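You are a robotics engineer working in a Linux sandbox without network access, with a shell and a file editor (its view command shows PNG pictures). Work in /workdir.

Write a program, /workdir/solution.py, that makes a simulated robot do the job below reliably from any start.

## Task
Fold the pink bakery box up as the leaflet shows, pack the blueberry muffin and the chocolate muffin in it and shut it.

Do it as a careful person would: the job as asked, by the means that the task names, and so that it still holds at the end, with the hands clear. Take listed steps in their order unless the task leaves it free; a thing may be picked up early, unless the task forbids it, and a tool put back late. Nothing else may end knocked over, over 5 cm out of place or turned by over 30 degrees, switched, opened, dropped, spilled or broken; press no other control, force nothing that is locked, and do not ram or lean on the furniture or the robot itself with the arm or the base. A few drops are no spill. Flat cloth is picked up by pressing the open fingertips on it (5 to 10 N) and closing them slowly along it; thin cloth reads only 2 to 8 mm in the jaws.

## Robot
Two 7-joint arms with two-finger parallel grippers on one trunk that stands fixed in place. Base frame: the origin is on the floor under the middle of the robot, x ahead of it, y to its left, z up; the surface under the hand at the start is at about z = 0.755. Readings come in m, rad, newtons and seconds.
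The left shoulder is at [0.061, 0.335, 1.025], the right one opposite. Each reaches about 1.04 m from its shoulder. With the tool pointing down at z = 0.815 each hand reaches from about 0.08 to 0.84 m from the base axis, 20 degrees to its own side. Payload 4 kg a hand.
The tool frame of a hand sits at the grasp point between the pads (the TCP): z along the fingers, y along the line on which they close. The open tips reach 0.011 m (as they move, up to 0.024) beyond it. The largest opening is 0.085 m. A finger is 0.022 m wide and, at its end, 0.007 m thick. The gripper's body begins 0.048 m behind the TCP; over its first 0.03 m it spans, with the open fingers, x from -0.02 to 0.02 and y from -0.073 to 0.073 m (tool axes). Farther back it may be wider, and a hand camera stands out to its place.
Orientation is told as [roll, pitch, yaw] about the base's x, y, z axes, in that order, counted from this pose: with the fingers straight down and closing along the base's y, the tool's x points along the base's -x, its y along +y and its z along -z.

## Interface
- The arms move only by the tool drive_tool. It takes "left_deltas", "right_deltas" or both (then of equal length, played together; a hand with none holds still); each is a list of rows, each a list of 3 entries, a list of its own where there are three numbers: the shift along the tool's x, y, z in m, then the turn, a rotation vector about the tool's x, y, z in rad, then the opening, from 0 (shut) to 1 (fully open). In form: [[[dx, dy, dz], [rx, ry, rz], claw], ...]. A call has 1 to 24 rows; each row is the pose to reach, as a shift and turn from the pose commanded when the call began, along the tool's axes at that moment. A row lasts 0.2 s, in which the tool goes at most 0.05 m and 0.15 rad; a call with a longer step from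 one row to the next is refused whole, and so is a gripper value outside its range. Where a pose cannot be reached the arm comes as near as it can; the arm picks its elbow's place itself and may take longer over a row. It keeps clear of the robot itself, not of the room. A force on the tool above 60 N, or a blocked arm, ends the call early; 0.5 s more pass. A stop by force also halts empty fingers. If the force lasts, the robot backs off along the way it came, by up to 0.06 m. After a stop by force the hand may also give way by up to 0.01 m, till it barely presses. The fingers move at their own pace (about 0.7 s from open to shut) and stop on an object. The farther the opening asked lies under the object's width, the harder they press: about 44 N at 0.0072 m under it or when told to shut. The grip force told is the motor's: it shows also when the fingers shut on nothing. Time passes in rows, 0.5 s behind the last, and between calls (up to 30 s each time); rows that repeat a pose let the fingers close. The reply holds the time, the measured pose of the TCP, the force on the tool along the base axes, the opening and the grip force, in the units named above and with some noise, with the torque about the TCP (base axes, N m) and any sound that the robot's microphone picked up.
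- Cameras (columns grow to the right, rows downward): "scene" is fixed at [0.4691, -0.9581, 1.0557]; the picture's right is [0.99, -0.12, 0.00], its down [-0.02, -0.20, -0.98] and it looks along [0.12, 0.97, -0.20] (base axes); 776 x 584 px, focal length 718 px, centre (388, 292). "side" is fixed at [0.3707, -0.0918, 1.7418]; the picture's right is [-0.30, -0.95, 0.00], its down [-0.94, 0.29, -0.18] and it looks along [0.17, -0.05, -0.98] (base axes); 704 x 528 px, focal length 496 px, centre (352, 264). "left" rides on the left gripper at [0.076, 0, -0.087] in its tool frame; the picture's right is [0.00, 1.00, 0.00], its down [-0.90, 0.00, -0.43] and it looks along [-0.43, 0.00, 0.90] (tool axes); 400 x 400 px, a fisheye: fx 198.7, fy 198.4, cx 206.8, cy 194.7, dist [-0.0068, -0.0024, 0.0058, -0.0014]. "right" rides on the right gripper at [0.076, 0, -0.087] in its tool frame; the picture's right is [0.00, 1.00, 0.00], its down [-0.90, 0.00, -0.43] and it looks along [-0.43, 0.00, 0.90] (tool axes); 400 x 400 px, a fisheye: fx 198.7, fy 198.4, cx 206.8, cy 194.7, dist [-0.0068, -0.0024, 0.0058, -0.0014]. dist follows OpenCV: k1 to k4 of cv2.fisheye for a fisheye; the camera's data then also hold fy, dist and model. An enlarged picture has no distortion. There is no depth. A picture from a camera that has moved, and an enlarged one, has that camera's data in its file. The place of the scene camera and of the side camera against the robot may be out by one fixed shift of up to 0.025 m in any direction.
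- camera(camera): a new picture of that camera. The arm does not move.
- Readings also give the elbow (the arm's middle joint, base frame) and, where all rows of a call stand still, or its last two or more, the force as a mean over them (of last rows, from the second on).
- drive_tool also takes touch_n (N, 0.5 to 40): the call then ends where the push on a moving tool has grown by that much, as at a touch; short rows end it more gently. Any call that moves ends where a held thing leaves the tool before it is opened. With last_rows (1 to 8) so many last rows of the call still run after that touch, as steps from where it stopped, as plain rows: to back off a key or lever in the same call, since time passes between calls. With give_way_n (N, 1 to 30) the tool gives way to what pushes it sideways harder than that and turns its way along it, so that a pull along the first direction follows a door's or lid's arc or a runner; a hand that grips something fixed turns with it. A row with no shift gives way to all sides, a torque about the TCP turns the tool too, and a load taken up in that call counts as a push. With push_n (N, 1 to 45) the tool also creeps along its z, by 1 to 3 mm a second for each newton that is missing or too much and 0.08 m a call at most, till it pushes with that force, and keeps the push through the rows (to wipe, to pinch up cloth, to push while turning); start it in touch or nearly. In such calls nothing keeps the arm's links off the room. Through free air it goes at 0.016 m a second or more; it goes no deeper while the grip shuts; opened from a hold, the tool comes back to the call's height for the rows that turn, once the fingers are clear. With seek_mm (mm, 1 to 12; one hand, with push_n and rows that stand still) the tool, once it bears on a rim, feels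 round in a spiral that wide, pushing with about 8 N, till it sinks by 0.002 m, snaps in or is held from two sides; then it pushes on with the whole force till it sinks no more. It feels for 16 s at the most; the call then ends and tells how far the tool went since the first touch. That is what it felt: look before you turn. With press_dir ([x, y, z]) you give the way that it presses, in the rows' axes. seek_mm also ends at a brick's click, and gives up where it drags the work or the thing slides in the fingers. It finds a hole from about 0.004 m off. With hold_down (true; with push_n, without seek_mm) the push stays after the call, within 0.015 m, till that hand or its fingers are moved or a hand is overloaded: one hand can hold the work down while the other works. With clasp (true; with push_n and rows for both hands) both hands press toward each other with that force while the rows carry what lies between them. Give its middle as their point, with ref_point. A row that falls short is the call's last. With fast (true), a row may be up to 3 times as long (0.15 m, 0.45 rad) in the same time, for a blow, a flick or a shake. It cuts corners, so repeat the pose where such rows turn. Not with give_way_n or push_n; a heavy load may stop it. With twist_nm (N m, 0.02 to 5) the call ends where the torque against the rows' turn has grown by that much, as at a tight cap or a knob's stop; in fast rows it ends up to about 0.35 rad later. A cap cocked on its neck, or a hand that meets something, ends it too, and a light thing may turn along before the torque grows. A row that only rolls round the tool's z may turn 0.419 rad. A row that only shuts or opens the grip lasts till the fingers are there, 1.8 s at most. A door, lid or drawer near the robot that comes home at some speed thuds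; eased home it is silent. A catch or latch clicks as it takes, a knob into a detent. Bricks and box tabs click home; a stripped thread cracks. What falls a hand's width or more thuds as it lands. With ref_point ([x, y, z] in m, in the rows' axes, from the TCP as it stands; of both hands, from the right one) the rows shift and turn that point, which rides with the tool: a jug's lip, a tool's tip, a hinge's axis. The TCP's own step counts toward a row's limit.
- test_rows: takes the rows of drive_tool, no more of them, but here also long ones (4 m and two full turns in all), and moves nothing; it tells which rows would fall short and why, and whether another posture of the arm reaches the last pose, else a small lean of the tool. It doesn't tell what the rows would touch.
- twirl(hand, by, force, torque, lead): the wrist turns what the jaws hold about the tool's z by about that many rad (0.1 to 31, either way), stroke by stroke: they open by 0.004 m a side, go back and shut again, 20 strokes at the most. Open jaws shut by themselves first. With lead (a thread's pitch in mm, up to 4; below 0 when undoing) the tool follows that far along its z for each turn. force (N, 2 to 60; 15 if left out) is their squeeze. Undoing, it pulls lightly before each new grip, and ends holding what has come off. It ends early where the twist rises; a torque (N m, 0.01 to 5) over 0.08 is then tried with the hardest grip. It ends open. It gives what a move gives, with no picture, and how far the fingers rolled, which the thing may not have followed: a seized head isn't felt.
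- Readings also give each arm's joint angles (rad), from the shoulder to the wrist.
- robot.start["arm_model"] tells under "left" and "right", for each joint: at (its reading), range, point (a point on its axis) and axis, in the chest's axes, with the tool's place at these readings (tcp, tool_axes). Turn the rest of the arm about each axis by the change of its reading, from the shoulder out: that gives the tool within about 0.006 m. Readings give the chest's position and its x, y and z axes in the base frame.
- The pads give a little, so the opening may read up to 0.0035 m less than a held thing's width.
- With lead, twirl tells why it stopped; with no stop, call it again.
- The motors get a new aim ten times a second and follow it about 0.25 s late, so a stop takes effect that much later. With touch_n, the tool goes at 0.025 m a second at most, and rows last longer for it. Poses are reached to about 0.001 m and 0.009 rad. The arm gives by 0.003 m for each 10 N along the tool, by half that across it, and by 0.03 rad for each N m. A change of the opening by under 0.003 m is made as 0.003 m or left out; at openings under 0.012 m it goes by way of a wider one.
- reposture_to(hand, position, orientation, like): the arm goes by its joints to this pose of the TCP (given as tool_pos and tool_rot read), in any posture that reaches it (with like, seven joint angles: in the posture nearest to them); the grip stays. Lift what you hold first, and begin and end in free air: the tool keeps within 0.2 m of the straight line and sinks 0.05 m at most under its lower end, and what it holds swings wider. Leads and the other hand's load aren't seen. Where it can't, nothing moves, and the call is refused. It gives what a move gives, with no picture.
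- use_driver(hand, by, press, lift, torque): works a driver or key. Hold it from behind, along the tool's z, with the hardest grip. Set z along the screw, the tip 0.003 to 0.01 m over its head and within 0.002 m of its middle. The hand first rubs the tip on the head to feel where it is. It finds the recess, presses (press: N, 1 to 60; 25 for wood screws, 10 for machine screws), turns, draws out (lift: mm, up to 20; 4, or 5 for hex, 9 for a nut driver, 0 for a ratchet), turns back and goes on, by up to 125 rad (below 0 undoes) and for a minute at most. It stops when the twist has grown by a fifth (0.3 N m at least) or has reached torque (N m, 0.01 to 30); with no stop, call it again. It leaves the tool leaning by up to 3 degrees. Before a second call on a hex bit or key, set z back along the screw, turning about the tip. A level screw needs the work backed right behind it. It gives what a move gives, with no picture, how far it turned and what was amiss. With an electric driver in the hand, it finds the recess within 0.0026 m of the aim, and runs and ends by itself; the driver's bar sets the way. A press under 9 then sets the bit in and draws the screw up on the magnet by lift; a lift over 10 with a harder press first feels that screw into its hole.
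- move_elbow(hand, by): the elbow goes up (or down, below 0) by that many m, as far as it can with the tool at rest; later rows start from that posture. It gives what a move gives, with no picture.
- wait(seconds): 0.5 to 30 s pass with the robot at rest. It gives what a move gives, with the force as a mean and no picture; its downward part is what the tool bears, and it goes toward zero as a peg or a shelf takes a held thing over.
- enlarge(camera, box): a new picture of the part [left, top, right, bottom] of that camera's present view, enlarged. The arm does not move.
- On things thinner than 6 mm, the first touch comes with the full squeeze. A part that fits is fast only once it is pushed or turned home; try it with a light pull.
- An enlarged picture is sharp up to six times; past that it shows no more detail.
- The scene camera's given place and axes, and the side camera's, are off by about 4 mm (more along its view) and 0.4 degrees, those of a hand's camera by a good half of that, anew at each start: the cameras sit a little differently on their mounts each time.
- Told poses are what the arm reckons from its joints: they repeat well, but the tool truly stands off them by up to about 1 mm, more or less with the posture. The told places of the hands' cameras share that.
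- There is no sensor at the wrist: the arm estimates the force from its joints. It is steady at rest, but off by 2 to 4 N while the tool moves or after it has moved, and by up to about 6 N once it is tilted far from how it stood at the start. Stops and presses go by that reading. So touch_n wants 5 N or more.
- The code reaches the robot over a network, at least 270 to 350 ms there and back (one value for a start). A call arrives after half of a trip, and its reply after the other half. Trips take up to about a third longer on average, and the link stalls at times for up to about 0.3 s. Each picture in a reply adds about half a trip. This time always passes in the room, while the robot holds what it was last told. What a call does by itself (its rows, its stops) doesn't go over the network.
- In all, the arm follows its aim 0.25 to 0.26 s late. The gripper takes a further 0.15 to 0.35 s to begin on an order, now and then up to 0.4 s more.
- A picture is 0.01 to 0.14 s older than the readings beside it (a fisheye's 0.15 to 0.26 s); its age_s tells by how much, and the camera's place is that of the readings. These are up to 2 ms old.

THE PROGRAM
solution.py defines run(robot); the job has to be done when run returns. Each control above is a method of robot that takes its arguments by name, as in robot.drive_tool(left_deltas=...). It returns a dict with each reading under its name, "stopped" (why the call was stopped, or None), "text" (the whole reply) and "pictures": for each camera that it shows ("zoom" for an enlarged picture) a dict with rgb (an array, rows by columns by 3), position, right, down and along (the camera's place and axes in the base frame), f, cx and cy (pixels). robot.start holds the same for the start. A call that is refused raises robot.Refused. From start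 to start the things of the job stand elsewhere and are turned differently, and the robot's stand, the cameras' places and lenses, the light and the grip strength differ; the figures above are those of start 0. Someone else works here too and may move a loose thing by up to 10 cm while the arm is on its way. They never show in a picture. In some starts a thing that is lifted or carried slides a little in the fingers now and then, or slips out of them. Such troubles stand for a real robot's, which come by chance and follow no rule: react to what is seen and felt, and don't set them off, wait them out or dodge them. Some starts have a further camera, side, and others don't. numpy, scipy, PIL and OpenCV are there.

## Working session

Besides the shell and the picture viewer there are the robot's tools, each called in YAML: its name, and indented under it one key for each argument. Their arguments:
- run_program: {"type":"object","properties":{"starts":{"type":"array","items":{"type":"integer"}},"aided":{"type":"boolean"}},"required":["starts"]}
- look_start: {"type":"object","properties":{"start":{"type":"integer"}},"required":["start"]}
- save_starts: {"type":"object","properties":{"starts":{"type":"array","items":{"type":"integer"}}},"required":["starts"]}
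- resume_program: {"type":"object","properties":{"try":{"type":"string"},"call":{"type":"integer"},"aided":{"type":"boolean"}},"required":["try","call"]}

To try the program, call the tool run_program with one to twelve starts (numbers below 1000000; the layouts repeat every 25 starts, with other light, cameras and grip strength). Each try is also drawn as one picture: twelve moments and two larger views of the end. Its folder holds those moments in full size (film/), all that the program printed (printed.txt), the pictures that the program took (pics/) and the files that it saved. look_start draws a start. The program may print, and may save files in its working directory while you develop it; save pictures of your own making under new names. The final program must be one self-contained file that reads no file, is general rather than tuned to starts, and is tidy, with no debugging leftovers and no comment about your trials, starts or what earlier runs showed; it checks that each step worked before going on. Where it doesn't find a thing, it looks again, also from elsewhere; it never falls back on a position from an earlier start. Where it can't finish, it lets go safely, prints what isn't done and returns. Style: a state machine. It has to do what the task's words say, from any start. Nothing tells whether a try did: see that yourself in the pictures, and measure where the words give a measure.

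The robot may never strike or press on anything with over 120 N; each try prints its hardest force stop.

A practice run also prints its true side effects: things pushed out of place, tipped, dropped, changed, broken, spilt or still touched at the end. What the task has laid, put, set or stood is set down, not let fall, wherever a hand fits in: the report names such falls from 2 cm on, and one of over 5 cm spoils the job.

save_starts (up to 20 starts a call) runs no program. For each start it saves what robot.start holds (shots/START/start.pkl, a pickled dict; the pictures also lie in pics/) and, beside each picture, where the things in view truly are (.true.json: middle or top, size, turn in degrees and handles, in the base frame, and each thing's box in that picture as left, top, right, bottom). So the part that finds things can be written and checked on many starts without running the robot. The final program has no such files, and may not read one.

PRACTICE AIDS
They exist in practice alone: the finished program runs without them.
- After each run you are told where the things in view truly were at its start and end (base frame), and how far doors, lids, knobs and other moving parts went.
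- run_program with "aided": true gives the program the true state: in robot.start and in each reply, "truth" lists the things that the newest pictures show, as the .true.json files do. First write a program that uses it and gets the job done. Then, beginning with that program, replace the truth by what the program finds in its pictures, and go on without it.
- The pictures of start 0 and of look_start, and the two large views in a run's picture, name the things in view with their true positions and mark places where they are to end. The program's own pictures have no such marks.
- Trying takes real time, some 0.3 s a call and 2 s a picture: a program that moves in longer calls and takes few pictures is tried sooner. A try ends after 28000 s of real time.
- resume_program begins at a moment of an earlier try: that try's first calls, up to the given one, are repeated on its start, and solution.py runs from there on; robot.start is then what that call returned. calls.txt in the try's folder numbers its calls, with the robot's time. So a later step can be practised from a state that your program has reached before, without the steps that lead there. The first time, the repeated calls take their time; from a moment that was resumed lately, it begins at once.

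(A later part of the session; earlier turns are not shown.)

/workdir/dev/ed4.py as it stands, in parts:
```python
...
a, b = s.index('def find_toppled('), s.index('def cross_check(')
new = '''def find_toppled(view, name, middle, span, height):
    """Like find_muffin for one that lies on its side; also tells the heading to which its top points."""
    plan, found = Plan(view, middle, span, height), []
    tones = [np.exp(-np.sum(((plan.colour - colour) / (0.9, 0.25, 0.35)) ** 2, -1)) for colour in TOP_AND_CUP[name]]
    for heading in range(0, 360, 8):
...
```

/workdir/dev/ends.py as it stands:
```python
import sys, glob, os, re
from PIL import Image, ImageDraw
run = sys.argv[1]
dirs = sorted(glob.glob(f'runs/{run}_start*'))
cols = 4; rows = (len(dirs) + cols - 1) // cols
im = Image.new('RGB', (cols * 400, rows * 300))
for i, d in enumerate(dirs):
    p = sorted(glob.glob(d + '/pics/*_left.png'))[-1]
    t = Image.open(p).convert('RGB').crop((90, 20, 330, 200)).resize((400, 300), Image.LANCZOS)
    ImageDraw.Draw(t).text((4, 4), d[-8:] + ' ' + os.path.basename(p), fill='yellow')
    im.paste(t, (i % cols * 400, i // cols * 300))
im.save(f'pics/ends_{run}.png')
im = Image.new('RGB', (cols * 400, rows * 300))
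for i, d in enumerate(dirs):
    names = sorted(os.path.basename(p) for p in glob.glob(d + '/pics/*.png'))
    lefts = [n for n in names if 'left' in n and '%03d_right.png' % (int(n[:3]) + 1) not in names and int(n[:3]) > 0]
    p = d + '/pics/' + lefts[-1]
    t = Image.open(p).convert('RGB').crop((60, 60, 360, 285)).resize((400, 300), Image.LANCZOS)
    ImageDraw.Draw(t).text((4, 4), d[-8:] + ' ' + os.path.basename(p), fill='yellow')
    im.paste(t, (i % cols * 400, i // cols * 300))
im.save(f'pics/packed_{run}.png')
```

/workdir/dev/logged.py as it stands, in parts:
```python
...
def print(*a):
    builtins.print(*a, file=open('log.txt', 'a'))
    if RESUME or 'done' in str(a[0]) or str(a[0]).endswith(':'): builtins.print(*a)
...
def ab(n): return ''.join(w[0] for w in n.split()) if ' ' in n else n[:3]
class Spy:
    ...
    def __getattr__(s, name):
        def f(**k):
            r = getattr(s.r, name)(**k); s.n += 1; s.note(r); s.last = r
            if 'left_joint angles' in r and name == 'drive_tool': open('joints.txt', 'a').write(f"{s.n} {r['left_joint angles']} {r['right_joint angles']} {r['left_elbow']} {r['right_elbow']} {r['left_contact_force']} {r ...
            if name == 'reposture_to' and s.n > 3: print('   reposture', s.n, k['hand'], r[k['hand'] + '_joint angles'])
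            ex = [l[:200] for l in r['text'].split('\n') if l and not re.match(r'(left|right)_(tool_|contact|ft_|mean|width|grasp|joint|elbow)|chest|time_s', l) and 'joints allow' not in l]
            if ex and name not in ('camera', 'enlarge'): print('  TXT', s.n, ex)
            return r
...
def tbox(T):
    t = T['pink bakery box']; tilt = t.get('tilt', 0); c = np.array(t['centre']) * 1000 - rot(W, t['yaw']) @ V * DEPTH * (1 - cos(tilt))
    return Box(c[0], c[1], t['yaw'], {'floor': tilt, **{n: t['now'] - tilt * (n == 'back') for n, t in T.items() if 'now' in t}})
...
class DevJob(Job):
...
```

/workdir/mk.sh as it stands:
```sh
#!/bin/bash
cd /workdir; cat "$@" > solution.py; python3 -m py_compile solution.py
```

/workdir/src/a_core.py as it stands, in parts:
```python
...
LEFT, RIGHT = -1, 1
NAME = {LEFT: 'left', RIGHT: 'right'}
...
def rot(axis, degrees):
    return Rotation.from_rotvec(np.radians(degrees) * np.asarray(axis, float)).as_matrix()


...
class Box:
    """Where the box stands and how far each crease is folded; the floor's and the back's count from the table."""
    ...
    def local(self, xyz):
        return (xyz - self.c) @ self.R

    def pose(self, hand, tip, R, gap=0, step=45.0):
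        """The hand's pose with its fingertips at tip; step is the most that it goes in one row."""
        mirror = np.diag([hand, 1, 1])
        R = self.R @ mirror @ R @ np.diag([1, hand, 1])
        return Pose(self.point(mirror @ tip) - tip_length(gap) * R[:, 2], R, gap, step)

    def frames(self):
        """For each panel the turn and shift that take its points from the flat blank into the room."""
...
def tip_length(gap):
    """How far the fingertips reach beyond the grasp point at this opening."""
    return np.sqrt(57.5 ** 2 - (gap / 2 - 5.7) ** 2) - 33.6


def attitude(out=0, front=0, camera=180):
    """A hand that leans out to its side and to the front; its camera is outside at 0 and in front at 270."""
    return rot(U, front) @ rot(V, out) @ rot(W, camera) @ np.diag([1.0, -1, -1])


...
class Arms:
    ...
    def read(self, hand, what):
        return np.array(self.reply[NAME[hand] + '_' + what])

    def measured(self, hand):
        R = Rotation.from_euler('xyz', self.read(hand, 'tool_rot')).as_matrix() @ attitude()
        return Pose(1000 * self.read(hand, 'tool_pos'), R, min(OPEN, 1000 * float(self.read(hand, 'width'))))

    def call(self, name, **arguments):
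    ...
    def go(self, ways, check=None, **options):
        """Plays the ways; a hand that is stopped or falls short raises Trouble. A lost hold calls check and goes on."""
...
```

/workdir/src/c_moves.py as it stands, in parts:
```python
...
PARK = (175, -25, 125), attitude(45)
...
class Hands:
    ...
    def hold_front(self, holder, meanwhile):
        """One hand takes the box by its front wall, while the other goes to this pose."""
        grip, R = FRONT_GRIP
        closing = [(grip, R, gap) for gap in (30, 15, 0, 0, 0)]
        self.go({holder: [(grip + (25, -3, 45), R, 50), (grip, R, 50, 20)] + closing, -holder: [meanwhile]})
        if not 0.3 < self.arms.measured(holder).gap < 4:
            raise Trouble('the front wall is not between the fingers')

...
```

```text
truly, at the start (base frame, m): pink bakery box middle [0.493, -0.063, 0.756], turned -52.0 degrees; blueberry muffin middle [0.498, 0.259, 0.787], turned 73.0 degrees; pink bakery box inside top [0.496, -0.06, 0.757], turned -52.0 degrees; chocolate muffin middle [0.594, 0.23, 0.787], turned 113.0 degrees; muffin board middle [0.546, 0.244, 0.761], turned -107.0 degrees; pink bakery box front wall middle [0.435, -0.108, 0.756], turned to 0.0 degrees (shut 90.0, open 0.0); pink bakery box right front ear middle [0.493, -0.18, 0.756], turned to -0.0 degrees (shut 90.0, open 0.0); pink bakery box left front ear middle [0.379, -0.035, 0.756], turned to -0.0 degrees (shut 90.0, open 0.0); pink bakery box right outer wall middle [0.559, -0.147, 0.756], turned to -0.0 degrees (shut 90.0, open 0.0); pink bakery box left outer wall middle [0.427, 0.022, 0.756], turned to -0.0 degrees (shut 90.0, open 0.0); pink bakery box back wall middle [0.552, -0.017, 0.756], turned to -0.0 degrees (shut 90.0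, open 0.0); pink bakery box right wall top middle [0.58, -0.173, 0.756], turned to -0.0 degrees (shut 90.0, open 0.0); pink bakery box left wall top middle [0.407, 0.048, 0.756], turned to -0.0 degrees (shut 90.0, open 0.0); pink bakery box right back ear middle [0.607, -0.09, 0.756], turned to 0.0 degrees (shut 90.0, open 0.0); pink bakery box left back ear middle [0.494, 0.055, 0.756], turned to 0.0 degrees (shut 90.0, open 0.0); pink bakery box right inner wall middle [0.6, -0.199, 0.756], turned to -0.0 degrees (shut 90.0, open 0.0)
truly, at the end (base frame, m): pink bakery box middle [0.461, -0.191, 0.756], turned -88.0 degrees; blueberry muffin middle [0.475, -0.163, 0.777], turned -7.0 degrees; pink bakery box inside top [0.465, -0.191, 0.757], turned -88.0 degrees; chocolate muffin middle [0.476, -0.219, 0.777], turned 37.0 degrees; pink bakery box left wall top middle [0.458, -0.118, 0.818], turned to 86.9 degrees (shut 90.0, open 0.0); pink bakery box right wall top middle [0.463, -0.265, 0.818], turned to 88.2 degrees (shut 90.0, open 0.0); pink bakery box left outer wall middle [0.458, -0.115, 0.787], turned to 89.6 degrees (shut 90.0, open 0.0); pink bakery box right outer wall middle [0.463, -0.267, 0.787], turned to 89.6 degrees (shut 90.0, open 0.0); pink bakery box right front ear middle [0.438, -0.266, 0.785], turned to 89.3 degrees (shut 90.0, open 0.0); pink bakery box left front ear middle [0.433, -0.119, 0.785], turned to 89.3 degrees (shut 90.0, open 0.0); pink bakery box left lid wing middle [0.46, -0.126, 0.793], turned to 95.0 degrees (shut 90.0, open 0.0); pink bakery box left inner wall middle [0.458, -0.12, 0.788], turned to 92.4 degrees (shut 90.0, open 0.0); pink bakery box right inner wall middle [0.463, -0.262, 0.788], turned to 91.1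 degrees (shut 90.0, open 0.0); pink bakery box right lid wing middle [0.464, -0.255, 0.794], turned to 98.3 degrees (shut 90.0, open 0.0); pink bakery box left back ear middle [0.483, -0.117, 0.785], turned to 89.4 degrees (shut 90.0, open 0.0); pink bakery box right back ear middle [0.487, -0.264, 0.785], turned to 89.4 degrees (shut 90.0, open 0.0)
truly, parts that move: pink bakery box front wall turns from 90 (shut) to 0 (open) degrees: 0 at the start, 0 to 151 on the way, 89.3 at the end; pink bakery box right front ear turns from 90 (shut) to 0 (open) degrees: -0 at the start, -30.2 to 153.9 on the way, 89.3 at the end; pink bakery box left front ear turns from 90 (shut) to 0 (open) degrees: -0 at the start, -30.2 to 154.5 on the way, 89.3 at the end; pink bakery box right outer wall turns from 90 (shut) to 0 (open) degrees: -0 at the start, -0 to 90.4 on the way, 89.6 at the end; pink bakery box left outer wall turns from 90 (shut) to 0 (open) degrees: -0 at the start, -0 to 90.4 on the way, 89.6 at the end; pink bakery box back wall turns from 90 (shut) to 0 (open) degrees: -0 at the start, -0 to 146 on the way, 91 at the end; pink bakery box right wall top turns from 90 (shut) to 0 (open) degrees: -0 at the start, -0 to 88.3 on the way, 88.2 at the end; pink bakery box left wall top turns from 90 (shut) to 0 (open) degrees: -0 at the start, -0 to 88.6 on the way, 86.9 at the end
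done

start 324: the program ran to its end; ended at 525 s after 195 calls; force stops 0; side effects: none; picture: runs/072_start324/film.png
truly, at the start (base frame, m): pink bakery box middle [0.485, -0.241, 0.756], turned -60.0 degrees; blueberry muffin middle [0.483, 0.095, 0.787], turned 84.0 degrees; pink bakery box inside top [0.489, -0.239, 0.757], turned -60.0 degrees; chocolate muffin middle [0.582, 0.085, 0.787], turned 124.0 degrees; pink bakery box right outer wall middle [0.539, -0.334, 0.756], turned to -0.0 degrees (shut 90.0, open 0.0); pink bakery box right wall top middle [0.555, -0.363, 0.756], turned to -0.0 degrees (shut 90.0, open 0.0); pink bakery box right front ear middle [0.468, -0.358, 0.756], turned to -0.0 degrees (shut 90.0, open 0.0); pink bakery box right back ear middle [0.594, -0.285, 0.756], turned to 0.0 degrees (shut 90.0, open 0.0); pink bakery box right inner wall middle [0.572, -0.391, 0.756], turned to -0.0 degrees (shut 90.0, open 0.0); pink bakery box front wall middle [0.421, -0.278, 0.756], turned to 0.0 degrees (shut 90.0, open 0.0); pink bakery box back wall middle [0.55, -0.204, 0.756], turned to -0.0 degrees (shut 90.0, open 0.0); pink bakery box right lid wing middle [0.658, -0.246, 0.756], turned to 0.0 degrees (shut 90.0, open 0.0); pink bakery box lid middle [0.613, -0.168, 0.756], turned to -0.0 degrees (shut 90.0, open 0.0); pink bakery box left front ear middle [0.376, -0.198, 0.756], turned to -0.0 degrees (shut 90.0, open 0.0); pink bakery box left outer wall middle [0.432, -0.149, 0.756], turned to -0.0 degrees (shut 90.0, open 0.0); pink bakery box left back ear middle [0.502, -0.125, 0.756], turned to 0.0 degrees (shut 90.0, open 0.0)
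truly, at the end (base frame, m): pink bakery box middle [0.412, -0.244, 0.756], turned -87.0 degrees; blueberry muffin middle [0.429, -0.274, 0.777], turned 27.0 degrees; pink bakery box inside top [0.416, -0.244, 0.757], turned -87.0 degrees; chocolate muffin middle [0.425, -0.216, 0.777], turned 64.0 degrees; pink bakery box left wall top middle [0.408, -0.171, 0.818], turned to 87.1 degrees (shut 90.0, open 0.0); pink bakery box right wall top middle [0.416, -0.318, 0.818], turned to 88.1 degrees (shut 90.0, open 0.0); pink bakery box left outer wall middle [0.408, -0.168, 0.787], turned to 89.6 degrees (shut 90.0, open 0.0); pink bakery box left front ear middle [0.383, -0.172, 0.785], turned to 89.3 degrees (shut 90.0, open 0.0); pink bakery box left inner wall middle [0.408, -0.174, 0.788], turned to 92.3 degrees (shut 90.0, open 0.0); pink bakery box left lid wing middle [0.409, -0.179, 0.793], turned to 95.9 degrees (shut 90.0, open 0.0); pink bakery box right front ear middle [0.391, -0.319, 0.785], turned to 89.3 degrees (shut 90.0, open 0.0); pink bakery box right outer wall middle [0.416, -0.32, 0.787], turned to 89.6 degrees (shut 90.0, open 0.0); pink bakery box left back ear middle [0.432, -0.169, 0.785], turned to 89.4 degrees (shut 90.0, open 0.0); pink bakery box right inner wall middle [0.416, -0.315, 0.788], turned to 91.2 degrees (shut 90.0, open 0.0); pink bakery box right lid wing middle [0.417, -0.308, 0.794], turned to 98.7 degrees (shut 90.0, open 0.0); pink bakery box right back ear middle [0.44, -0.316, 0.785], turned to 89.4 degrees (shut 90.0, open 0.0)
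truly, parts that move: pink bakery box right outer wall turns from 90 (shut) to 0 (open) degrees: -0 at the start, -0 to 90.3 on the way, 89.6 at the end; pink bakery box right wall top turns from 90 (shut) to 0 (open) degrees: -0 at the start, -0 to 88.1 on the way, 88.1 at the end; pink bakery box right front ear turns from 90 (shut) to 0 (open) degrees: -0 at the start, -32.2 to 152.9 on the way, 89.3 at the end; pink bakery box right back ear turns from 90 (shut) to 0 (open) degrees: 0 at the start, -13.6 to 151.2 on the way, 89.4 at the end; pink bakery box right inner wall turns from 90 (shut) to 0 (open) degrees: -0 at the start, -0 to 106.3 on the way, 91.2 at the end; pink bakery box front wall turns from 90 (shut) to 0 (open) degrees: 0 at the start, 0 to 151.4 on the way, 89.2 at the end; pink bakery box back wall turns from 90 (shut) to 0 (open) degrees: -0 at the start, -0 to 144.7 on the way, 91.2 at the end; pink bakery box right lid wing turns from 90 (shut) to 0 (open) degrees: 0 at the start, -0.1 to 167.6 on the way, 98.7 at the end
done
```

```bash
cd /workdir && python3 dev/ends.py 072 && sed -n 94,150p runs/072_start319/calls.txt | tr '\n' ';' | sed 's/drive_tool/dt/g'; ls runs/072_start319/pics | tr '\n' ' '; ls runs/072_start319/film
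```

```text
94 280.2 s dt;95 281.6 s dt;96 283.3 s dt;97 285.1 s dt;98 288.1 s dt;99 293.0 s wait;100 298.7 s dt;101 304.5 s dt;102 306.9 s dt;103 311.6 s dt;104 313.2 s dt;105 314.4 s dt;106 315.6 s dt;107 318.3 s dt;108 320.8 s dt;109 322.2 s dt;110 325.0 s dt;111 325.3 s camera;112 325.7 s camera;113 333.2 s dt;114 335.8 s dt;115 337.2 s dt;116 339.3 s dt;117 341.3 s dt;118 345.2 s dt;119 345.6 s camera;120 346.0 s camera;121 352.4 s dt;122 353.6 s dt;123 354.9 s dt;124 356.4 s dt;125 358.3 s dt;126 361.3 s dt;127 366.1 s wait;128 372.4 s dt;129 378.1 s dt;130 379.9 s dt;131 384.6 s dt;132 386.2 s dt;133 388.5 s dt;134 390.9 s dt;135 392.3 s dt;136 395.3 s dt;137 395.6 s camera;138 396.1 s camera;139 399.5 s dt;140 399.8 s camera;141 402.0 s dt;142 402.4 s camera;143 404.8 s dt;144 406.8 s dt;145 408.4 s wait;146 410.4 s dt;147 411.9 s wait;148 413.5 s wait;149 419.3 s dt;150 421.1 s dt;000_left.json 000_left.png 000_right.json 000_right.png 000_scene.json 000_scene.png 000_side.json 000_side.png 003_left.json 003_left.png 004_right.json 004_right.png 008_left.json 008_left.png 010_left.json 010_left.png 012_left.json 012_left.png 015_left.json 015_left.png 016_right.json 016_right.png 021_left.json 021_left.png 022_right.json 022_right.png 033_left.json 033_left.png 034_right.json 034_right.png 049_left.json 049_left.png 050_right.json 050_right.png 060_left.json 060_left.png 061_right.json 061_right.png 075_left.json 075_left.png 076_right.json 076_right.png 089_left.json 089_left.png 090_right.json 090_right.png 098_left.json 098_left.png 099_right.json 099_right.png 119_left.json 119_left.png 120_right.json 120_right.png 142_left.json 142_left.png 143_right.json 143_right.png 151_left.json 151_left.png 152_right.json 152_right.png 171_left.json 171_left.png 172_right.json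 172_right.png 175_left.json 175_left.png 177_left.json 177_left.png 189_left.json 189_left.png 190_right.json 190_right.png 192_left.json 192_left.png 195_left.json 195_left.png 196_right.json 196_right.png 198_left.json 198_left.png 200_left.json 200_left.png 211_left.json 211_left.png 212_right.json 212_right.png 214_left.json 214_left.png 218_left.json 218_left.png 219_right.json 219_right.png 239_left.json 239_left.png 240_right.json 240_right.png 250_left.json 250_left.png 251_right.json 251_right.png 262_left.json 262_left.png 263_right.json 263_right.png 00_0s.png
01_25s.png
02_53s.png
03_87s.png
04_123s.png
05_164s.png
06_202s.png
07_256s.png
08_321s.png
09_399s.png
10_495s.png
11_593s.png
```

View /workdir/pics/ends_072.png

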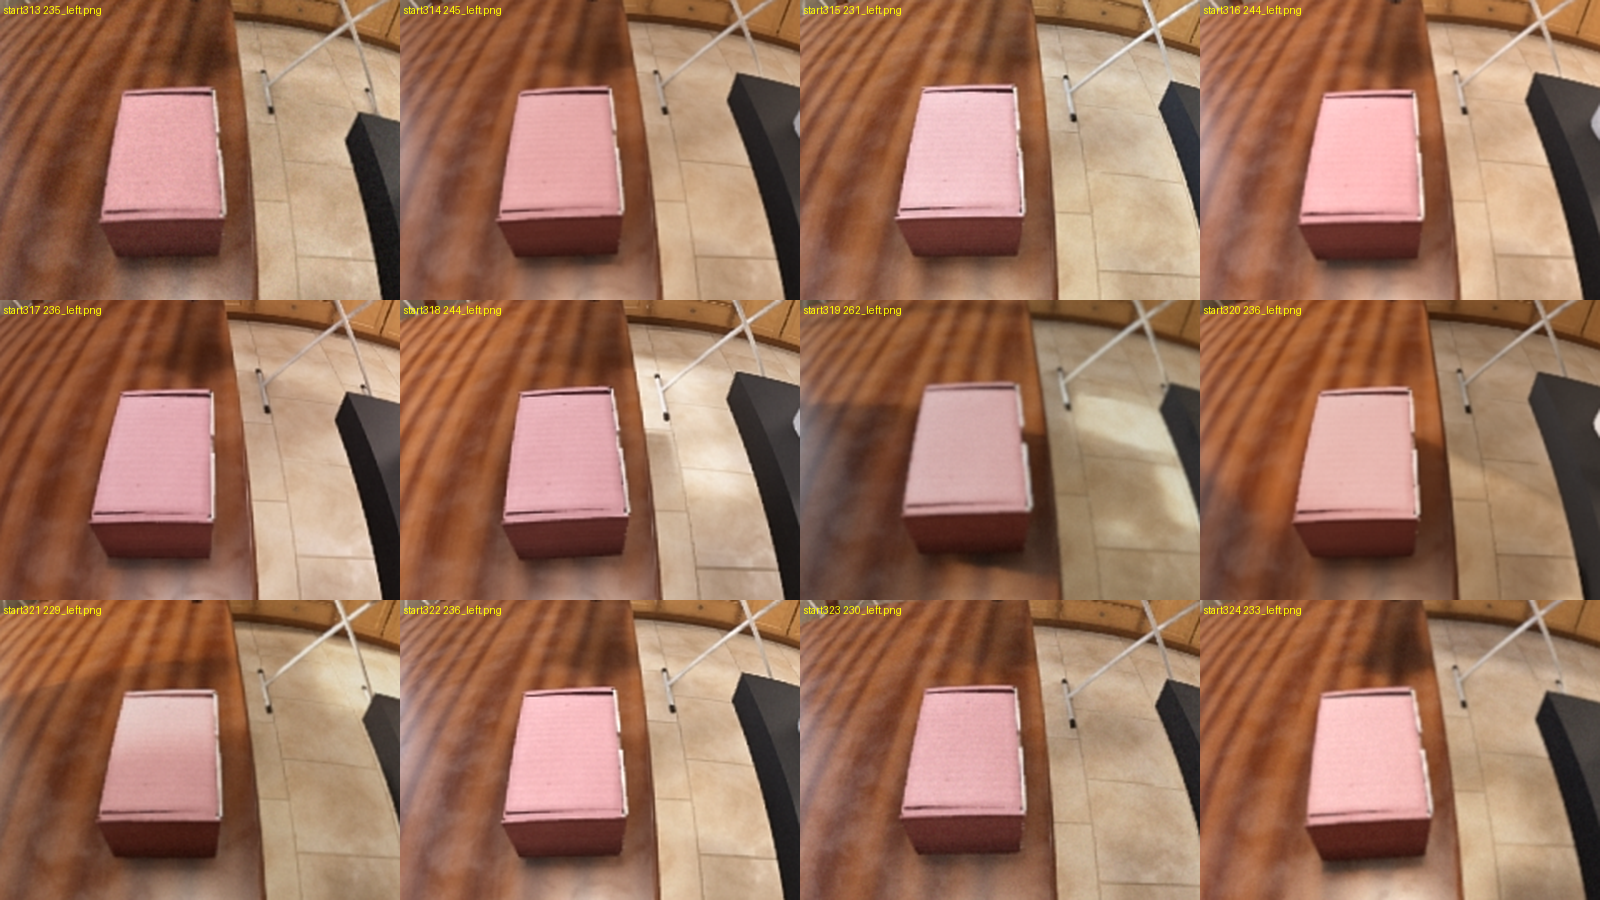

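View /workdir/pics/packed_072.png

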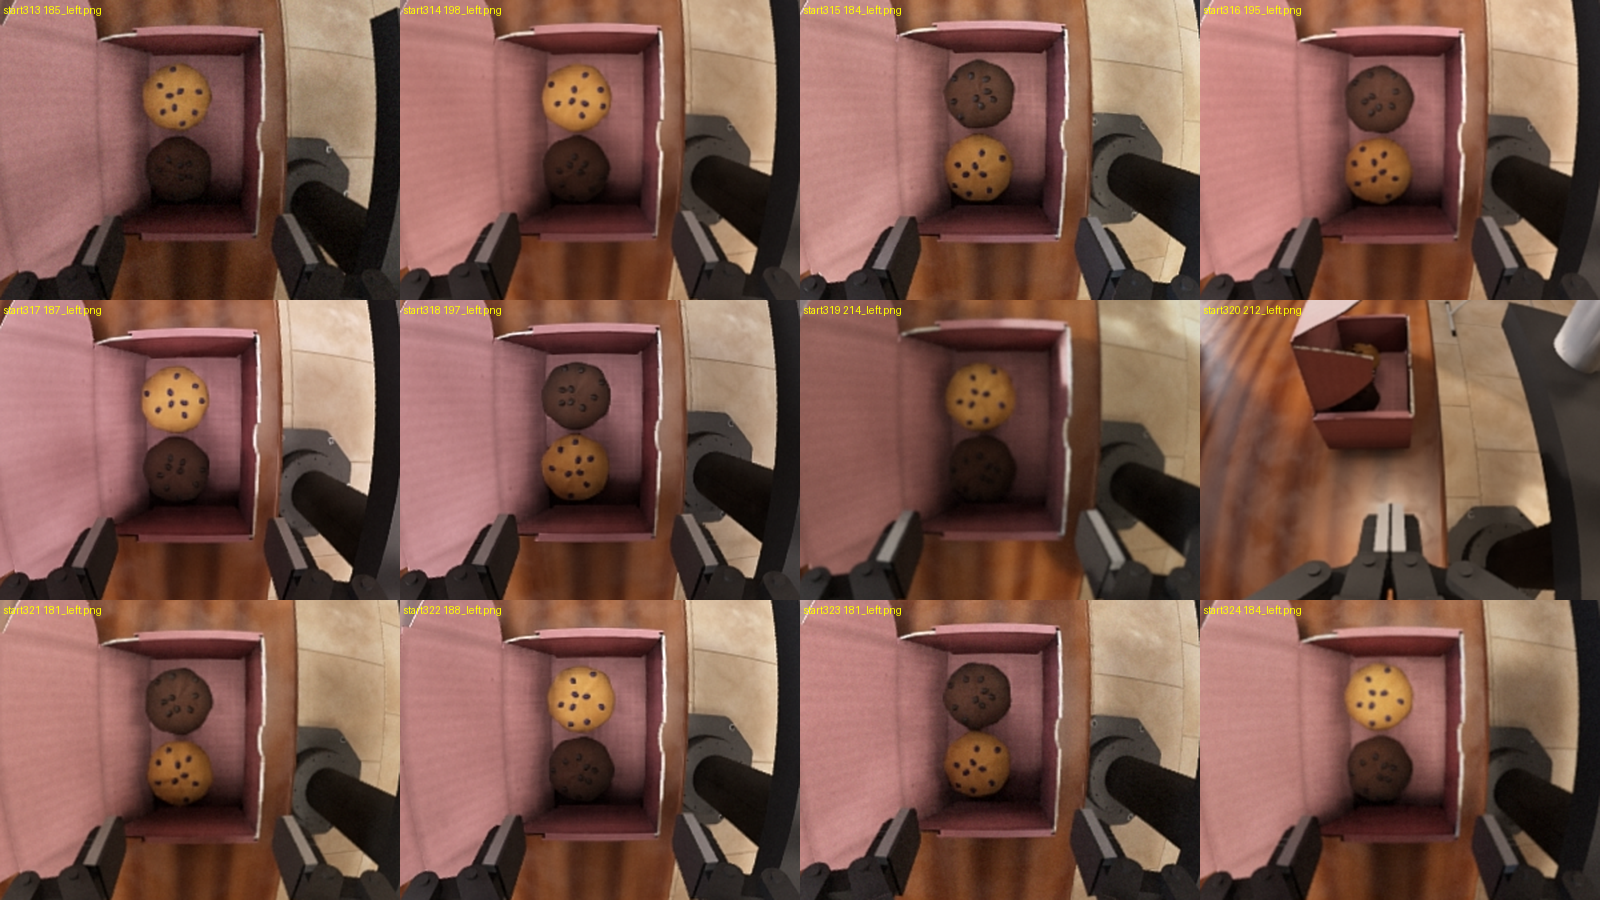

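```bash
cd /workdir && python3 - <<'EOF'
from PIL import Image, ImageDraw
d='runs/072_start319/pics/'
names=['119_left','142_left','151_left','171_left','120_right','143_right','152_right','172_right']
o=Image.new('RGB',(1600,800))
for i,n in enumerate(names):
    im=Image.open(d+n+'.png').convert('RGB').crop((100,0,320,220)).resize((400,400),Image.BICUBIC); ImageDraw.Draw(im).text((5,5),n,fill='yellow'); o.paste(im,(400*(i%4),400*(i//4)))
o.save('pics/s319.png')
EOF
```

```text
(no output)
```

View /workdir/pics/s319.png

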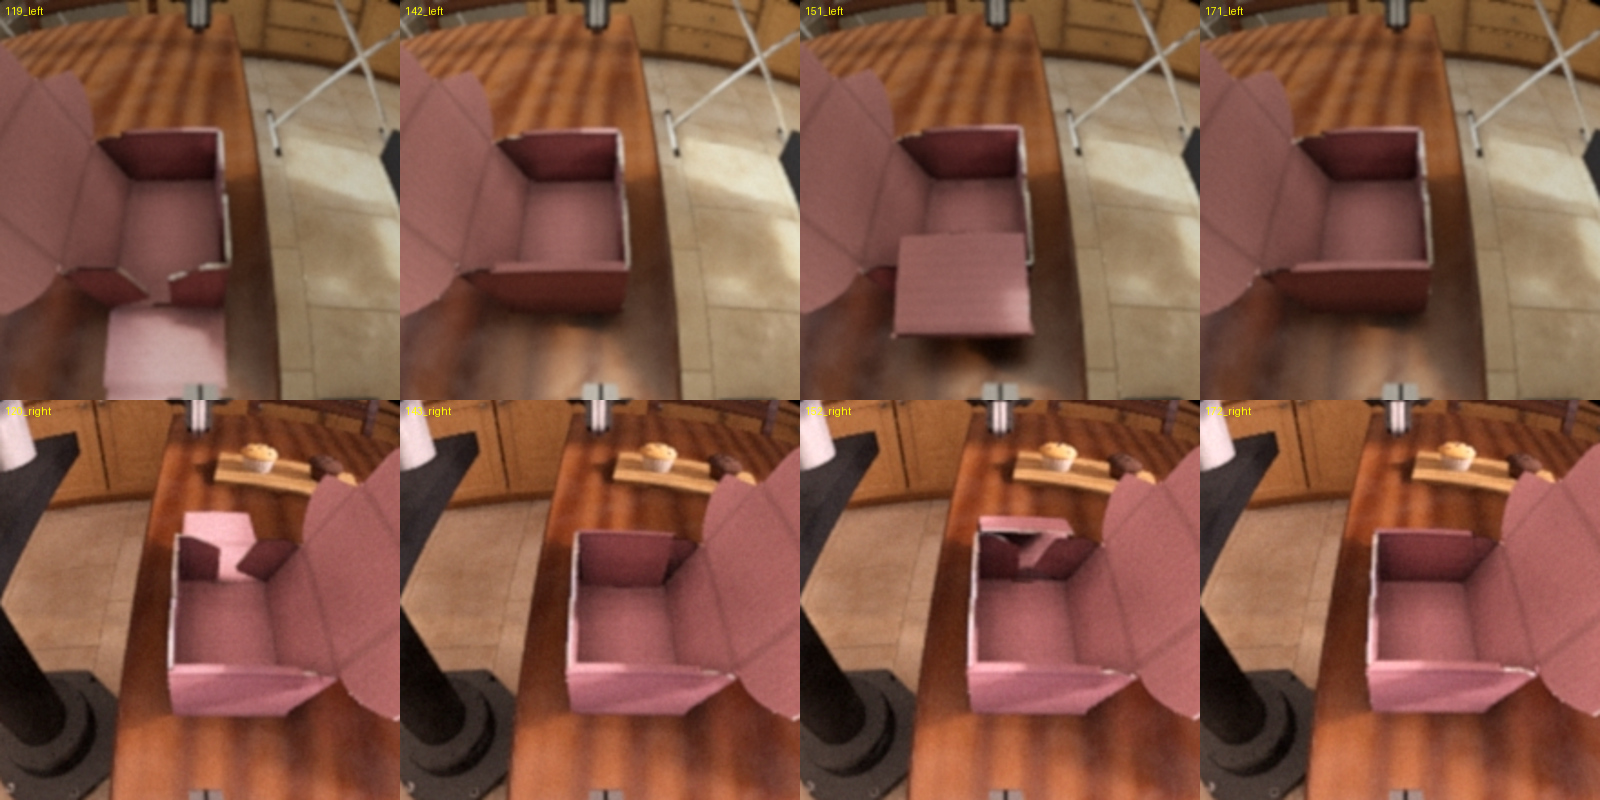

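```bash
cd /workdir && grep -H -E '^\[[0-9]+\] t=[0-9]+ latch|^latch' runs/05[5-9]_*/log.txt runs/0[67]*/log.txt 2>/dev/null | cut -c1-170; echo; for r in runs/06[67]_* runs/072_*; do echo -n "$(basename $r | cut -c5-):$(wc -l < $r/calls.txt) "; done; echo; grep -l "latch" dev/x*.py; cat dev/x7.py | head -30
```

```text
runs/058_start3/log.txt:[103] t=320 latch 1 [ 458.7 -225.2  -92.8] [-0.  -1.1] ag=1.00 fro=90 ro=89 rt=89 ri=89 (2s)
runs/058_start3/log.txt:[112] t=346 latch 1 [ 457.  -225.   -92.9] [-0.  -1.7] ag=1.00 fro=90 ro=89 rt=89 ri=89 (2s)
runs/061_start52/log.txt:[115] t=340 latch 1 [ 471.2 -260.9  -91.9] [-0.1  1.1] ag=0.83 fro=90 bac=67 lid=6 tuc=66 ro=89 rt=89 ri=89 (2s)
runs/061_start52/log.txt:[124] t=366 latch 1 [ 471.7 -260.9  -91.4] [-0.   0.6] ag=0.81 fro=90 lid=8 tuc=64 ro=89 rt=89 ri=89 (2s)
runs/061_start54/log.txt:[168] t=536 latch -1 [ 421.9 -231.5  -90.9] [0.1 1. ] ag=1.00 fro=90 lo=89 lt=89 li=89 (2s)
runs/061_start54/log.txt:[177] t=562 latch -1 [ 422.5 -231.4  -90.9] [-0.1  0.5] ag=0.99 fro=90 lo=89 lt=89 li=89 (2s)
runs/061_start54/log.txt:[186] t=588 latch -1 [ 423.3 -231.1  -90.9] [-0.3  0.8] ag=0.99 fro=90 tuc=2 lo=89 lt=89 li=89 (2s)
runs/061_start54/log.txt:[195] t=614 latch -1 [ 424.3 -231.1  -90.9] [-0.  1.] ag=0.99 fro=90 lo=89 lt=89 li=89 (2s)
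runs/061_start54/log.txt:[204] t=640 latch -1 [ 424.9 -231.6  -90.7] [0.5 0.7] ag=1.00 fro=90 lo=89 lt=89 li=89 (2s)
runs/061_start54/log.txt:[213] t=666 latch -1 [ 425.4 -231.2  -90.7] [-0.4  0.5] ag=0.99 fro=90 lo=89 lt=89 li=89 (2s)
runs/069_start207/log.txt:[149] t=415 latch -1 [ 565.1 -209.5  -89.5] [ 0.  -1.3] ag=0.99 fro=90 lo=89 lt=89 li=89 (2s)
runs/069_start207/log.txt:[161] t=444 latch -1 [ 563.6 -210.1  -89.7] [ 0.6 -1.6] ag=0.99 fro=90 lo=89 lt=89 li=89 (2s)
runs/069_start207/log.txt:[171] t=470 latch -1 [ 562.3 -209.8  -89.8] [-0.3 -1.2] ag=0.99  (0s)

start200:194 start201:206 start202:210 start203:200 start204:193 start205:199 start206:194 start207:198 start208:199 start209:198 start210:199 start211:194 start212:199 start213:211 start214:206 start215:200 start216:200 start217:200 start218:231 start219:196 start220:279 start221:194 start222:200 start223:198 start313:197 start314:205 start315:193 start316:205 start317:199 start318:206 start319:222 start320:198 start321:194 start322:199 start323:193 start324:195 
def run(robot):
    j, report = resumed(robot, ('061_start52', 106)); H = j.hands; A = j.arms; hand = RIGHT
    def rep(tag):
        s = A.robot; s.fresh = {}
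        for c in ('right', 'left'): A.call('camera', camera=c)
        T = s.T; b = tbox(T); R, sh = b.frames()['right inner']
        print(tag, 'box', H.box.local(b.c)[:2], round(b.yaw - H.box.yaw, 1), *[f"{ab(n)}={b.folds[n]:.1f}" + '?' * (n not in s.fresh) for n in ('front', 'right outer', 'right top', 'right inner', 'right back ear', 'right front ear')], 'foot', b.local(R @ [203.2, 0, 0] + sh), 'tip', H.box.local(A.measured(hand).p + tip_length(A.aim[hand].gap) * A.aim[hand].R[:, 2]), 'F', *[A.read(h, 'contact_force') for h in NAME], A.clicks)
    rep('start')
    astride, R = attitude(0, 8, 270), attitude(8, 5, 270)
    H.hold_front(-hand, ((150, -20, 125), attitude(25, 4, 250), 28)); rep('held')
    H.go({hand: [((75, -12, 100), astride, 28), ((73.4, -8, 76), astride, 28), ((73.4, -6, 45), astride, 28, 15)]})
    for way in ([((73.4, -2, 15), astride, 20, 15), ((83.5, -2, 15), astride, 20, 4)], [((83.5, -2, 6), astride, 20, 3)], [((73.4, -2, 6), astride, 20, 5)],
                [((73.4, -8, 76), astride, 20, 20)] + [((71.5, -6, 76), R, 0)] * 3 + [((71.5, -6, 68), R, 0, 8)], [((71.5, -6, 60), R, 0, 3)] * 2, [((71.5, -6, 58.5), R, 0, 3)] * 2, [((71.5, -6, 57), R, 0, 3)] * 2, [((71.5, -6, 70), R, 0, 5)]):
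        H.go({hand: way}); rep(str(way[-1][0]))
```

```bash
cd /workdir && sed -n '/^\[1[12][0-9]\]/,/^\[171\]/p' runs/069_start207/log.txt | cut -c1-200; awk '$1>=118 && $1<=170' runs/069_start207/joints.txt | sed -E 's/^([0-9]+) (\[[^]]*\] ){4}/\1 /' | cut -c1-110; tail -3 runs/067_start218/printed.txt; awk '{print $4}' runs/067_start218/calls.txt | sed 's/drive_tool/d/;s/camera/C/;s/wait/w/;s/reposture_to/r/' | tr -d '\n'
```

```text
[117] t=333 fold_side -1 [ 567.7 -209.3  -89.3] [-0.4 -1.3] ag=0.99 fro=90 lbe=89 lo=48 lt=89 li=12 (2s)
        err [ 2.3 -0.4 -0.3] lt=89/56 li=12/45
[137] t=386 fold_side -1 [ 566.4 -209.5  -89.4] [ 0.1 -1.2] ag=0.99 fro=90 lo=89 lt=89 li=89 (2s)
        err [ 1.5 -0.6 -0.4] lt=89/74 li=89/105
[149] t=415 latch -1 [ 565.1 -209.5  -89.5] [ 0.  -1.3] ag=0.99 fro=90 lo=89 lt=89 li=89 (2s)
        err [1.5 0.1 0.5] lt=89/73 li=89/105
[161] t=444 latch -1 [ 563.6 -210.1  -89.7] [ 0.6 -1.6] ag=0.99 fro=90 lo=89 lt=89 li=89 (2s)
        err [ 2.1 -0.4  0.3] lt=89/73 li=89/105
  TXT 165 ['heard: click']
[171] t=470 latch -1 [ 562.3 -209.8  -89.8] [-0.3 -1.2] ag=0.99  (0s)
118 [1.1, 0.0, 1.0] [-1.0, -1.1, -1.7] W 0.0 17.1 0.0019 16.3
119 [1.3, 0.0, 1.0] [-0.9, -1.8, -2.0] W 0.0 16.6 0.0019 16.2
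120 [0.7, 1.5, 2.7] [-0.1, -2.7, -3.3] W 0.0 17.2 0.0019 16.4
121 [1.6, 0.9, 1.3] [-0.2, -2.8, -3.3] W 0.0 16.6 0.0019 16.7
122 [1.8, 0.3, 1.4] [0.3, -3.7, -2.1] W 0.0 16.9 0.0019 16.6
123 [0.7, 5.3, -0.1] [-1.4, -4.9, -1.1] W 0.0 12.2 0.0019 16.1
125 [-0.5, 4.9, 4.0] [0.5, -3.5, -2.6] W 0.0576 0.4 0.0019 16.2
126 [2.1, 2.8, -0.7] [-2.1, -4.6, -1.3] W 0.0064 21.9 0.0019 16.7
127 [1.6, 0.4, -0.8] [-0.3, -1.7, -2.7] W 0.0195 0.1 0.0019 16.4
128 [1.5, 0.8, 1.8] [-0.9, -1.5, -2.4] W 0.0 17.5 0.0019 16.0
129 [-0.8, 3.9, 18.6] [-1.3, -6.1, 1.4] W 0.0 18.0 0.0019 16.4
130 [0.0, 2.0, 10.7] [-0.3, -3.0, -3.0] W 0.0 18.2 0.0019 16.1
131 [-0.5, 2.6, 12.2] [-0.2, -3.1, -3.2] W 0.0 17.5 0.0019 16.5
132 [1.5, 0.8, 1.1] [-0.3, -2.2, -2.0] W 0.0 17.5 0.0019 16.5
133 [1.6, 1.0, 1.2] [-0.3, -2.1, -1.7] W 0.0 17.8 0.04 0.0
134 [1.6, 1.1, 1.2] [-0.5, -0.8, -1.6] W 0.0 17.1 0.04 0.1
135 [1.8, 0.6, 1.2] [0.5, -2.0, -2.0] W 0.0 17.9 0.0 17.3
138 [1.3, 0.5, 0.6] [-0.7, -2.4, -1.7] W 0.0275 0.1 0.0019 16.6
139 [0.5, 1.5, 2.2] [0.3, -2.8, -2.0] W 0.0275 0.1 0.0019 16.5
140 [0.5, 1.3, 1.6] [-0.2, -3.8, -2.6] W 0.0 17.5 0.0019 16.1
141 [1.0, 1.1, 9.5] [0.0, -4.0, -2.6] W 0.0 18.2 0.0019 16.1
142 [0.9, 0.5, 10.9] [0.0, -4.0, -2.6] W 0.0 17.4 0.0019 16.1
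143 [0.6, 1.1, 12.6] [0.1, -4.1, -2.7] W 0.0 17.8 0.0019 15.7
144 [1.1, 0.9, 1.6] [0.2, -2.9, -2.4] W 0.0 17.8 0.0019 16.6
145 [0.9, 0.6, 1.2] [0.3, -2.8, -2.7] W 0.0 18.0 0.04 0.0
146 [0.8, 0.6, 1.2] [-1.4, -0.8, -1.5] W 0.0 17.6 0.04 0.0
147 [0.0, 2.1, 1.6] [-0.5, -3.2, -2.1] W 0.0 17.8 0.0 17.5
150 [1.2, 2.1, 3.5] [-0.3, -1.5, -1.9] W 0.0275 0.0 0.0019 16.5
151 [1.5, 1.0, 1.2] [0.2, -1.4, -2.6] W 0.0275 0.0 0.0019 16.3
152 [0.3, 0.1, 0.3] [-0.1, -1.5, -1.4] W 0.0 18.0 0.0019 16.5
153 [0.3, -0.6, 7.7] [0.1, -1.8, -2.0] W 0.0 17.8 0.0019 16.1
154 [0.0, -1.1, 9.5] [0.5, -1.1, -1.8] W 0.0 17.7 0.0019 16.4
155 [-0.1, -1.0, 10.9] [0.7, -1.0, -1.9] W 0.0 17.9 0.0019 16.1
156 [0.8, 1.5, 2.4] [0.7, -1.6, -1.6] W 0.0 17.7 0.0019 16.3
157 [0.8, 1.4, 2.5] [0.6, -1.6, -1.6] W 0.0 17.6 0.04 0.1
158 [0.8, 1.4, 2.6] [-1.1, -1.8, -2.3] W 0.0 17.6 0.04 0.1
159 [0.4, 0.7, 1.2] [-0.6, -2.2, -3.1] W 0.0 17.7 0.0 18.1
162 [-0.3, 2.0, 0.1] [-0.7, -1.9, -1.1] W 0.0275 0.1 0.0019 15.8
163 [1.7, 2.0, 0.6] [-0.8, -2.0, -1.3] W 0.0275 0.0 0.0019 16.5
164 [1.6, 1.2, 0.5] [-1.5, -2.1, -1.0] W 0.0 18.0 0.0019 16.2
165 [2.4, -0.1, 6.6] [-1.4, -2.0, -0.6] W 0.0 17.7 0.0019 16.3
166 [1.1, 1.3, 1.8] [-1.0, -2.0, -1.4] W 0.0 17.8 0.0019 16.5
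167 [0.9, 0.9, 2.1] [-1.1, -2.0, -1.4] W 0.0 18.3 0.0403 0.1
168 [0.9, 0.9, 1.9] [-0.1, -2.0, -1.6] W 0.0 18.1 0.0403 0.1
169 [-0.4, 0.3, 2.5] [-0.9, -4.3, -3.5] W 0.0 18.0 0.0 17.8
done
rrCCdCdCdCdCCddddCCdddCCdddCCddwdddrCCddddwdddCCddwdddrCCddwddwdddCCddwddwdddCCdddddCCddddddwdddddddddddCCddddddddddCCddddddddCCddddddwdddddddddrCCdCdCddwdwddddCCdCddCCdCdCddwdwddddCCdCddCCdddddddddwddwddddCCdddwddddCCdddddddwddCCd
```

```bash
cd /workdir && cat > dev/x13.py <<'EOF'
def fresh_job(robot):
    global RESUME
    RESUME = True; j = DevJob(Spy(robot)); A = j.arms
    tips = {h: A.aim[h].p + tip_length(0) * A.aim[h].R[:, 2] for h in NAME}; d = tips[RIGHT] - tips[LEFT]
    yaw = np.degrees(np.arctan2(d[1], d[0])); c = (tips[RIGHT] + tips[LEFT]) / 2 + rot(W, yaw) @ (25 * V)
    j.hands.box = Box(c[0], c[1], yaw); A.aim = {h: j.hands.box.pose(h, *PARK) for h in NAME}
    return j
def reporter(j, hand):
    A, H, side = j.arms, j.hands, NAME[hand]
    def rep(tag):
        s = A.robot; s.fresh = {}; F = [A.read(h, 'contact_force') for h in (hand, -hand)]
        for c in ('right', 'left'): A.call('camera', camera=c)
        T = s.T; b = tbox(T); R, sh = b.frames()[side + ' inner']
        print(tag, 'box', H.box.local(b.c)[:2], round(b.yaw - H.box.yaw, 1), *[f"{ab(n)}={b.folds[n]:.1f}" + '?' * (n not in s.fresh) for n in (side + ' outer', side + ' top', side + ' inner', side + ' back ear', side + ' front ear')], 'foot', b.local(R @ [hand * 203.2, 0, 0] + sh)[::2], 'gap', round(A.measured(hand).gap, 1), 'F', *F, A.clicked)
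    return rep
def run(robot):
    j = fresh_job(robot); H, A, hand = j.hands, j.arms, LEFT; rep = reporter(j, hand); rep('start')
    astride, R = attitude(0, 8, 270), attitude(8, 5, 270)
    H.hold_front(-hand, ((150, -20, 125), attitude(25, 4, 250), 28)); rep('held')
    H.go({hand: [((75, -12, 100), astride, 28), ((73.4, -8, 76), astride, 28), ((73.4, -6, 45), astride, 28, 15)]}); rep('45')
    for way in ([((73.4, -4, 30), astride, 24, 5)], [((73.4, -2, 22), astride, 22, 4)], [((73.4, -2, 15), astride, 20, 4)], [((83.5, -2, 15), astride, 20, 4)], [((83.5, -2, 6), astride, 20, 3)], [((73.4, -2, 6), astride, 20, 5)],
                [((73.4, -8, 76), astride, 20, 20)] + [((71.5, -6, 76), R, 0)] * 3 + [((71.5, -6, 68), R, 0, 8)], [((71.5, -6, 60), R, 0, 3)] * 2, [((71.5, -6, 58.8), R, 0, 3)] * 2, [((71.5, -6, 57.6), R, 0, 3)] * 2, [((71.5, -6, 70), R, 0, 5)]):
        try: H.go({hand: way})
        except Trouble as e: print(e); rep('stop'); return
        rep(str(way[-1][0]))
EOF
./mk.sh src/*.py dev/logged.py dev/x13.py
```

```text
(no output)
```

resume_program:
  try: "072_start319"
  call: 112
  aided: true

```text
start 319: the program ran to its end; ended at 344 s after 17 calls; force stops 1, the hardest at 62 N; side effects: muffin box front is still touched; muffin box left inner is still touched; picture: runs/073_start319/film.png
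truly, at the start (base frame, m): pink bakery box middle [0.474, -0.151, 0.756], turned -80.0 degrees; blueberry muffin middle [0.53, 0.133, 0.787], turned 84.0 degrees; pink bakery box inside top [0.478, -0.15, 0.757], turned -80.0 degrees; chocolate muffin middle [0.629, 0.122, 0.787], turned 124.0 degrees; muffin board middle [0.579, 0.128, 0.761], turned -96.0 degrees; pink bakery box left inner wall middle [0.444, 0.019, 0.756], turned to -0.0 degrees (shut 90.0, open 0.0); pink bakery box left wall top middle [0.45, -0.013, 0.756], turned to -0.0 degrees (shut 90.0, open 0.0); pink bakery box right outer wall middle [0.493, -0.256, 0.756], turned to -0.0 degrees (shut 90.0, open 0.0); pink bakery box left back ear middle [0.53, -0.047, 0.756], turned to 0.0 degrees (shut 90.0, open 0.0); pink bakery box right wall top middle [0.499, -0.289, 0.756], turned to -0.0 degrees (shut 90.0, open 0.0); pink bakery box right back ear middle [0.562, -0.229, 0.756], turned to 0.0 degrees (shut 90.0, open 0.0); pink bakery box left lid wing middle [0.604, -0.036, 0.756], turned to 0.0 degrees (shut 90.0, open 0.0); pink bakery box left outer wall middle [0.456, -0.045, 0.756], turned to -0.0 degrees (shut 90.0, open 0.0); pink bakery box right front ear middle [0.419, -0.254, 0.756], turned to -0.0 degrees (shut 90.0, open 0.0); pink bakery box right inner wall middle [0.505, -0.321, 0.756], turned to -0.0 degrees (shut 90.0, open 0.0); pink bakery box back wall middle [0.548, -0.138, 0.756], turned to -0.0 degrees (shut 90.0, open 0.0)
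truly, at the end (base frame, m): pink bakery box middle [0.472, -0.207, 0.756], turned -89.0 degrees; blueberry muffin middle [0.53, 0.133, 0.787], turned 84.0 degrees; pink bakery box inside top [0.476, -0.207, 0.757], turned -89.0 degrees; chocolate muffin middle [0.629, 0.122, 0.787], turned 124.0 degrees; pink bakery box left inner wall middle [0.47, -0.121, 0.814], turned to 67.0 degrees (shut 90.0, open 0.0); pink bakery box right front ear middle [0.448, -0.281, 0.785], turned to 89.3 degrees (shut 90.0, open 0.0); pink bakery box front wall middle [0.428, -0.208, 0.787], turned to 89.8 degrees (shut 90.0, open 0.0); pink bakery box right wall top middle [0.473, -0.28, 0.818], turned to 88.0 degrees (shut 90.0, open 0.0); pink bakery box right inner wall middle [0.473, -0.278, 0.788], turned to 91.3 degrees (shut 90.0, open 0.0); pink bakery box left front ear middle [0.445, -0.136, 0.785], turned to 96.1 degrees (shut 90.0, open 0.0); pink bakery box right outer wall middle [0.473, -0.283, 0.787], turned to 89.6 degrees (shut 90.0, open 0.0); pink bakery box left wall top middle [0.469, -0.091, 0.805], turned to 51.0 degrees (shut 90.0, open 0.0); pink bakery box left back ear middle [0.509, -0.133, 0.79], turned to 90.1 degrees (shut 90.0, open 0.0); pink bakery box left outer wall middle [0.47, -0.11, 0.78], turned to 49.1 degrees (shut 90.0, open 0.0); pink bakery box right back ear middle [0.512, -0.279, 0.79], turned to 89.9 degrees (shut 90.0, open 0.0); pink bakery box left lid wing middle [0.556, -0.115, 0.851], turned to 0.0 degrees (shut 90.0, open 0.0)
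truly, parts that move: pink bakery box left inner wall turns from 90 (shut) to 0 (open) degrees: -0 at the start, -0 to 98.1 on the way, 67 at the end; pink bakery box left wall top turns from 90 (shut) to 0 (open) degrees: -0 at the start, -0 to 86.8 on the way, 51 at the end; pink bakery box right outer wall turns from 90 (shut) to 0 (open) degrees: -0 at the start, -0 to 90.4 on the way, 89.6 at the end; pink bakery box left back ear turns from 90 (shut) to 0 (open) degrees: 0 at the start, -16.8 to 153.3 on the way, 90.1 at the end; pink bakery box right wall top turns from 90 (shut) to 0 (open) degrees: -0 at the start, -0 to 88 on the way, 88 at the end; pink bakery box right back ear turns from 90 (shut) to 0 (open) degrees: 0 at the start, -16.8 to 154.5 on the way, 89.9 at the end; pink bakery box left lid wing turns from 90 (shut) to 0 (open) degrees: 0 at the start, 0 to 0 on the way, 0 at the end; pink bakery box left outer wall turns from 90 (shut) to 0 (open) degrees: -0 at the start, -0 to 90.4 on the way, 49.1 at the end
start box [-0.6 -1.2] -0.1 lo=89.4 lt=77.8 li=95.5 lbe=90.1 lfe=89.3 foot [-64.    3.7] gap 0.0 F [-2.1  0.9 -0.6] [ 0.   3.5 -3.3] False
held box [-1.6 -1.2] -0.1 lo=51.5 lt=54.4 li=56.9 lbe=90.1? lfe=88.7 foot [-55.1  71.9] gap 27.5 F [ 0.1  1.5 -2.1] [ 1.7  1.1 -1.7] False
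45 box [-1.6 -1.2] -0.1 lo=52.7 lt=34.4 li=82.8 lbe=90.1 lfe=88.4 foot [-53.9  65.6] gap 33.2 F [-3.4 -4.3 24.9] [ 1.8  1.5 -1.9] False
(73.4, -4, 30) box [-1.6 -1.2] -0.1 lo=52.1 lt=41.6 li=75.8 lbe=90.1 lfe=93.4 foot [-53.9  65.6] gap 34.1 F [-10.3   3.6  47.2] [ 3.2  1.3 -1.6] False
(73.4, -2, 22) box [-1.6 -1.2] -0.1 lo=51.3 lt=53.7 li=63.7 lbe=90.1 lfe=101.6 foot [-53.8  65.7] gap 34.8 F [-13.6   5.2  56.8] [ 3.3  1.  -1.8] False
  TXT 15 ['stops so far: 1, the hardest at 62 N', 'stopped in row 2 (left hand): the force on the tool passed its limit at 62 N (the readings are from after the stop); the commanded pose is now the measured one']
stopped in row 2 (left hand): the force on the tool passed its limit at 62 N (the readings are from after the stop); the commanded pose is now the measured one
stop box [-1.6 -1.2] -0.1 lo=49.1 lt=51.0 li=66.9 lbe=90.1 lfe=95.8 foot [-56.4  66. ] gap 26.0 F [-1.5 -0.1  6.1] [ 1.   0.7 -1.7] False
```

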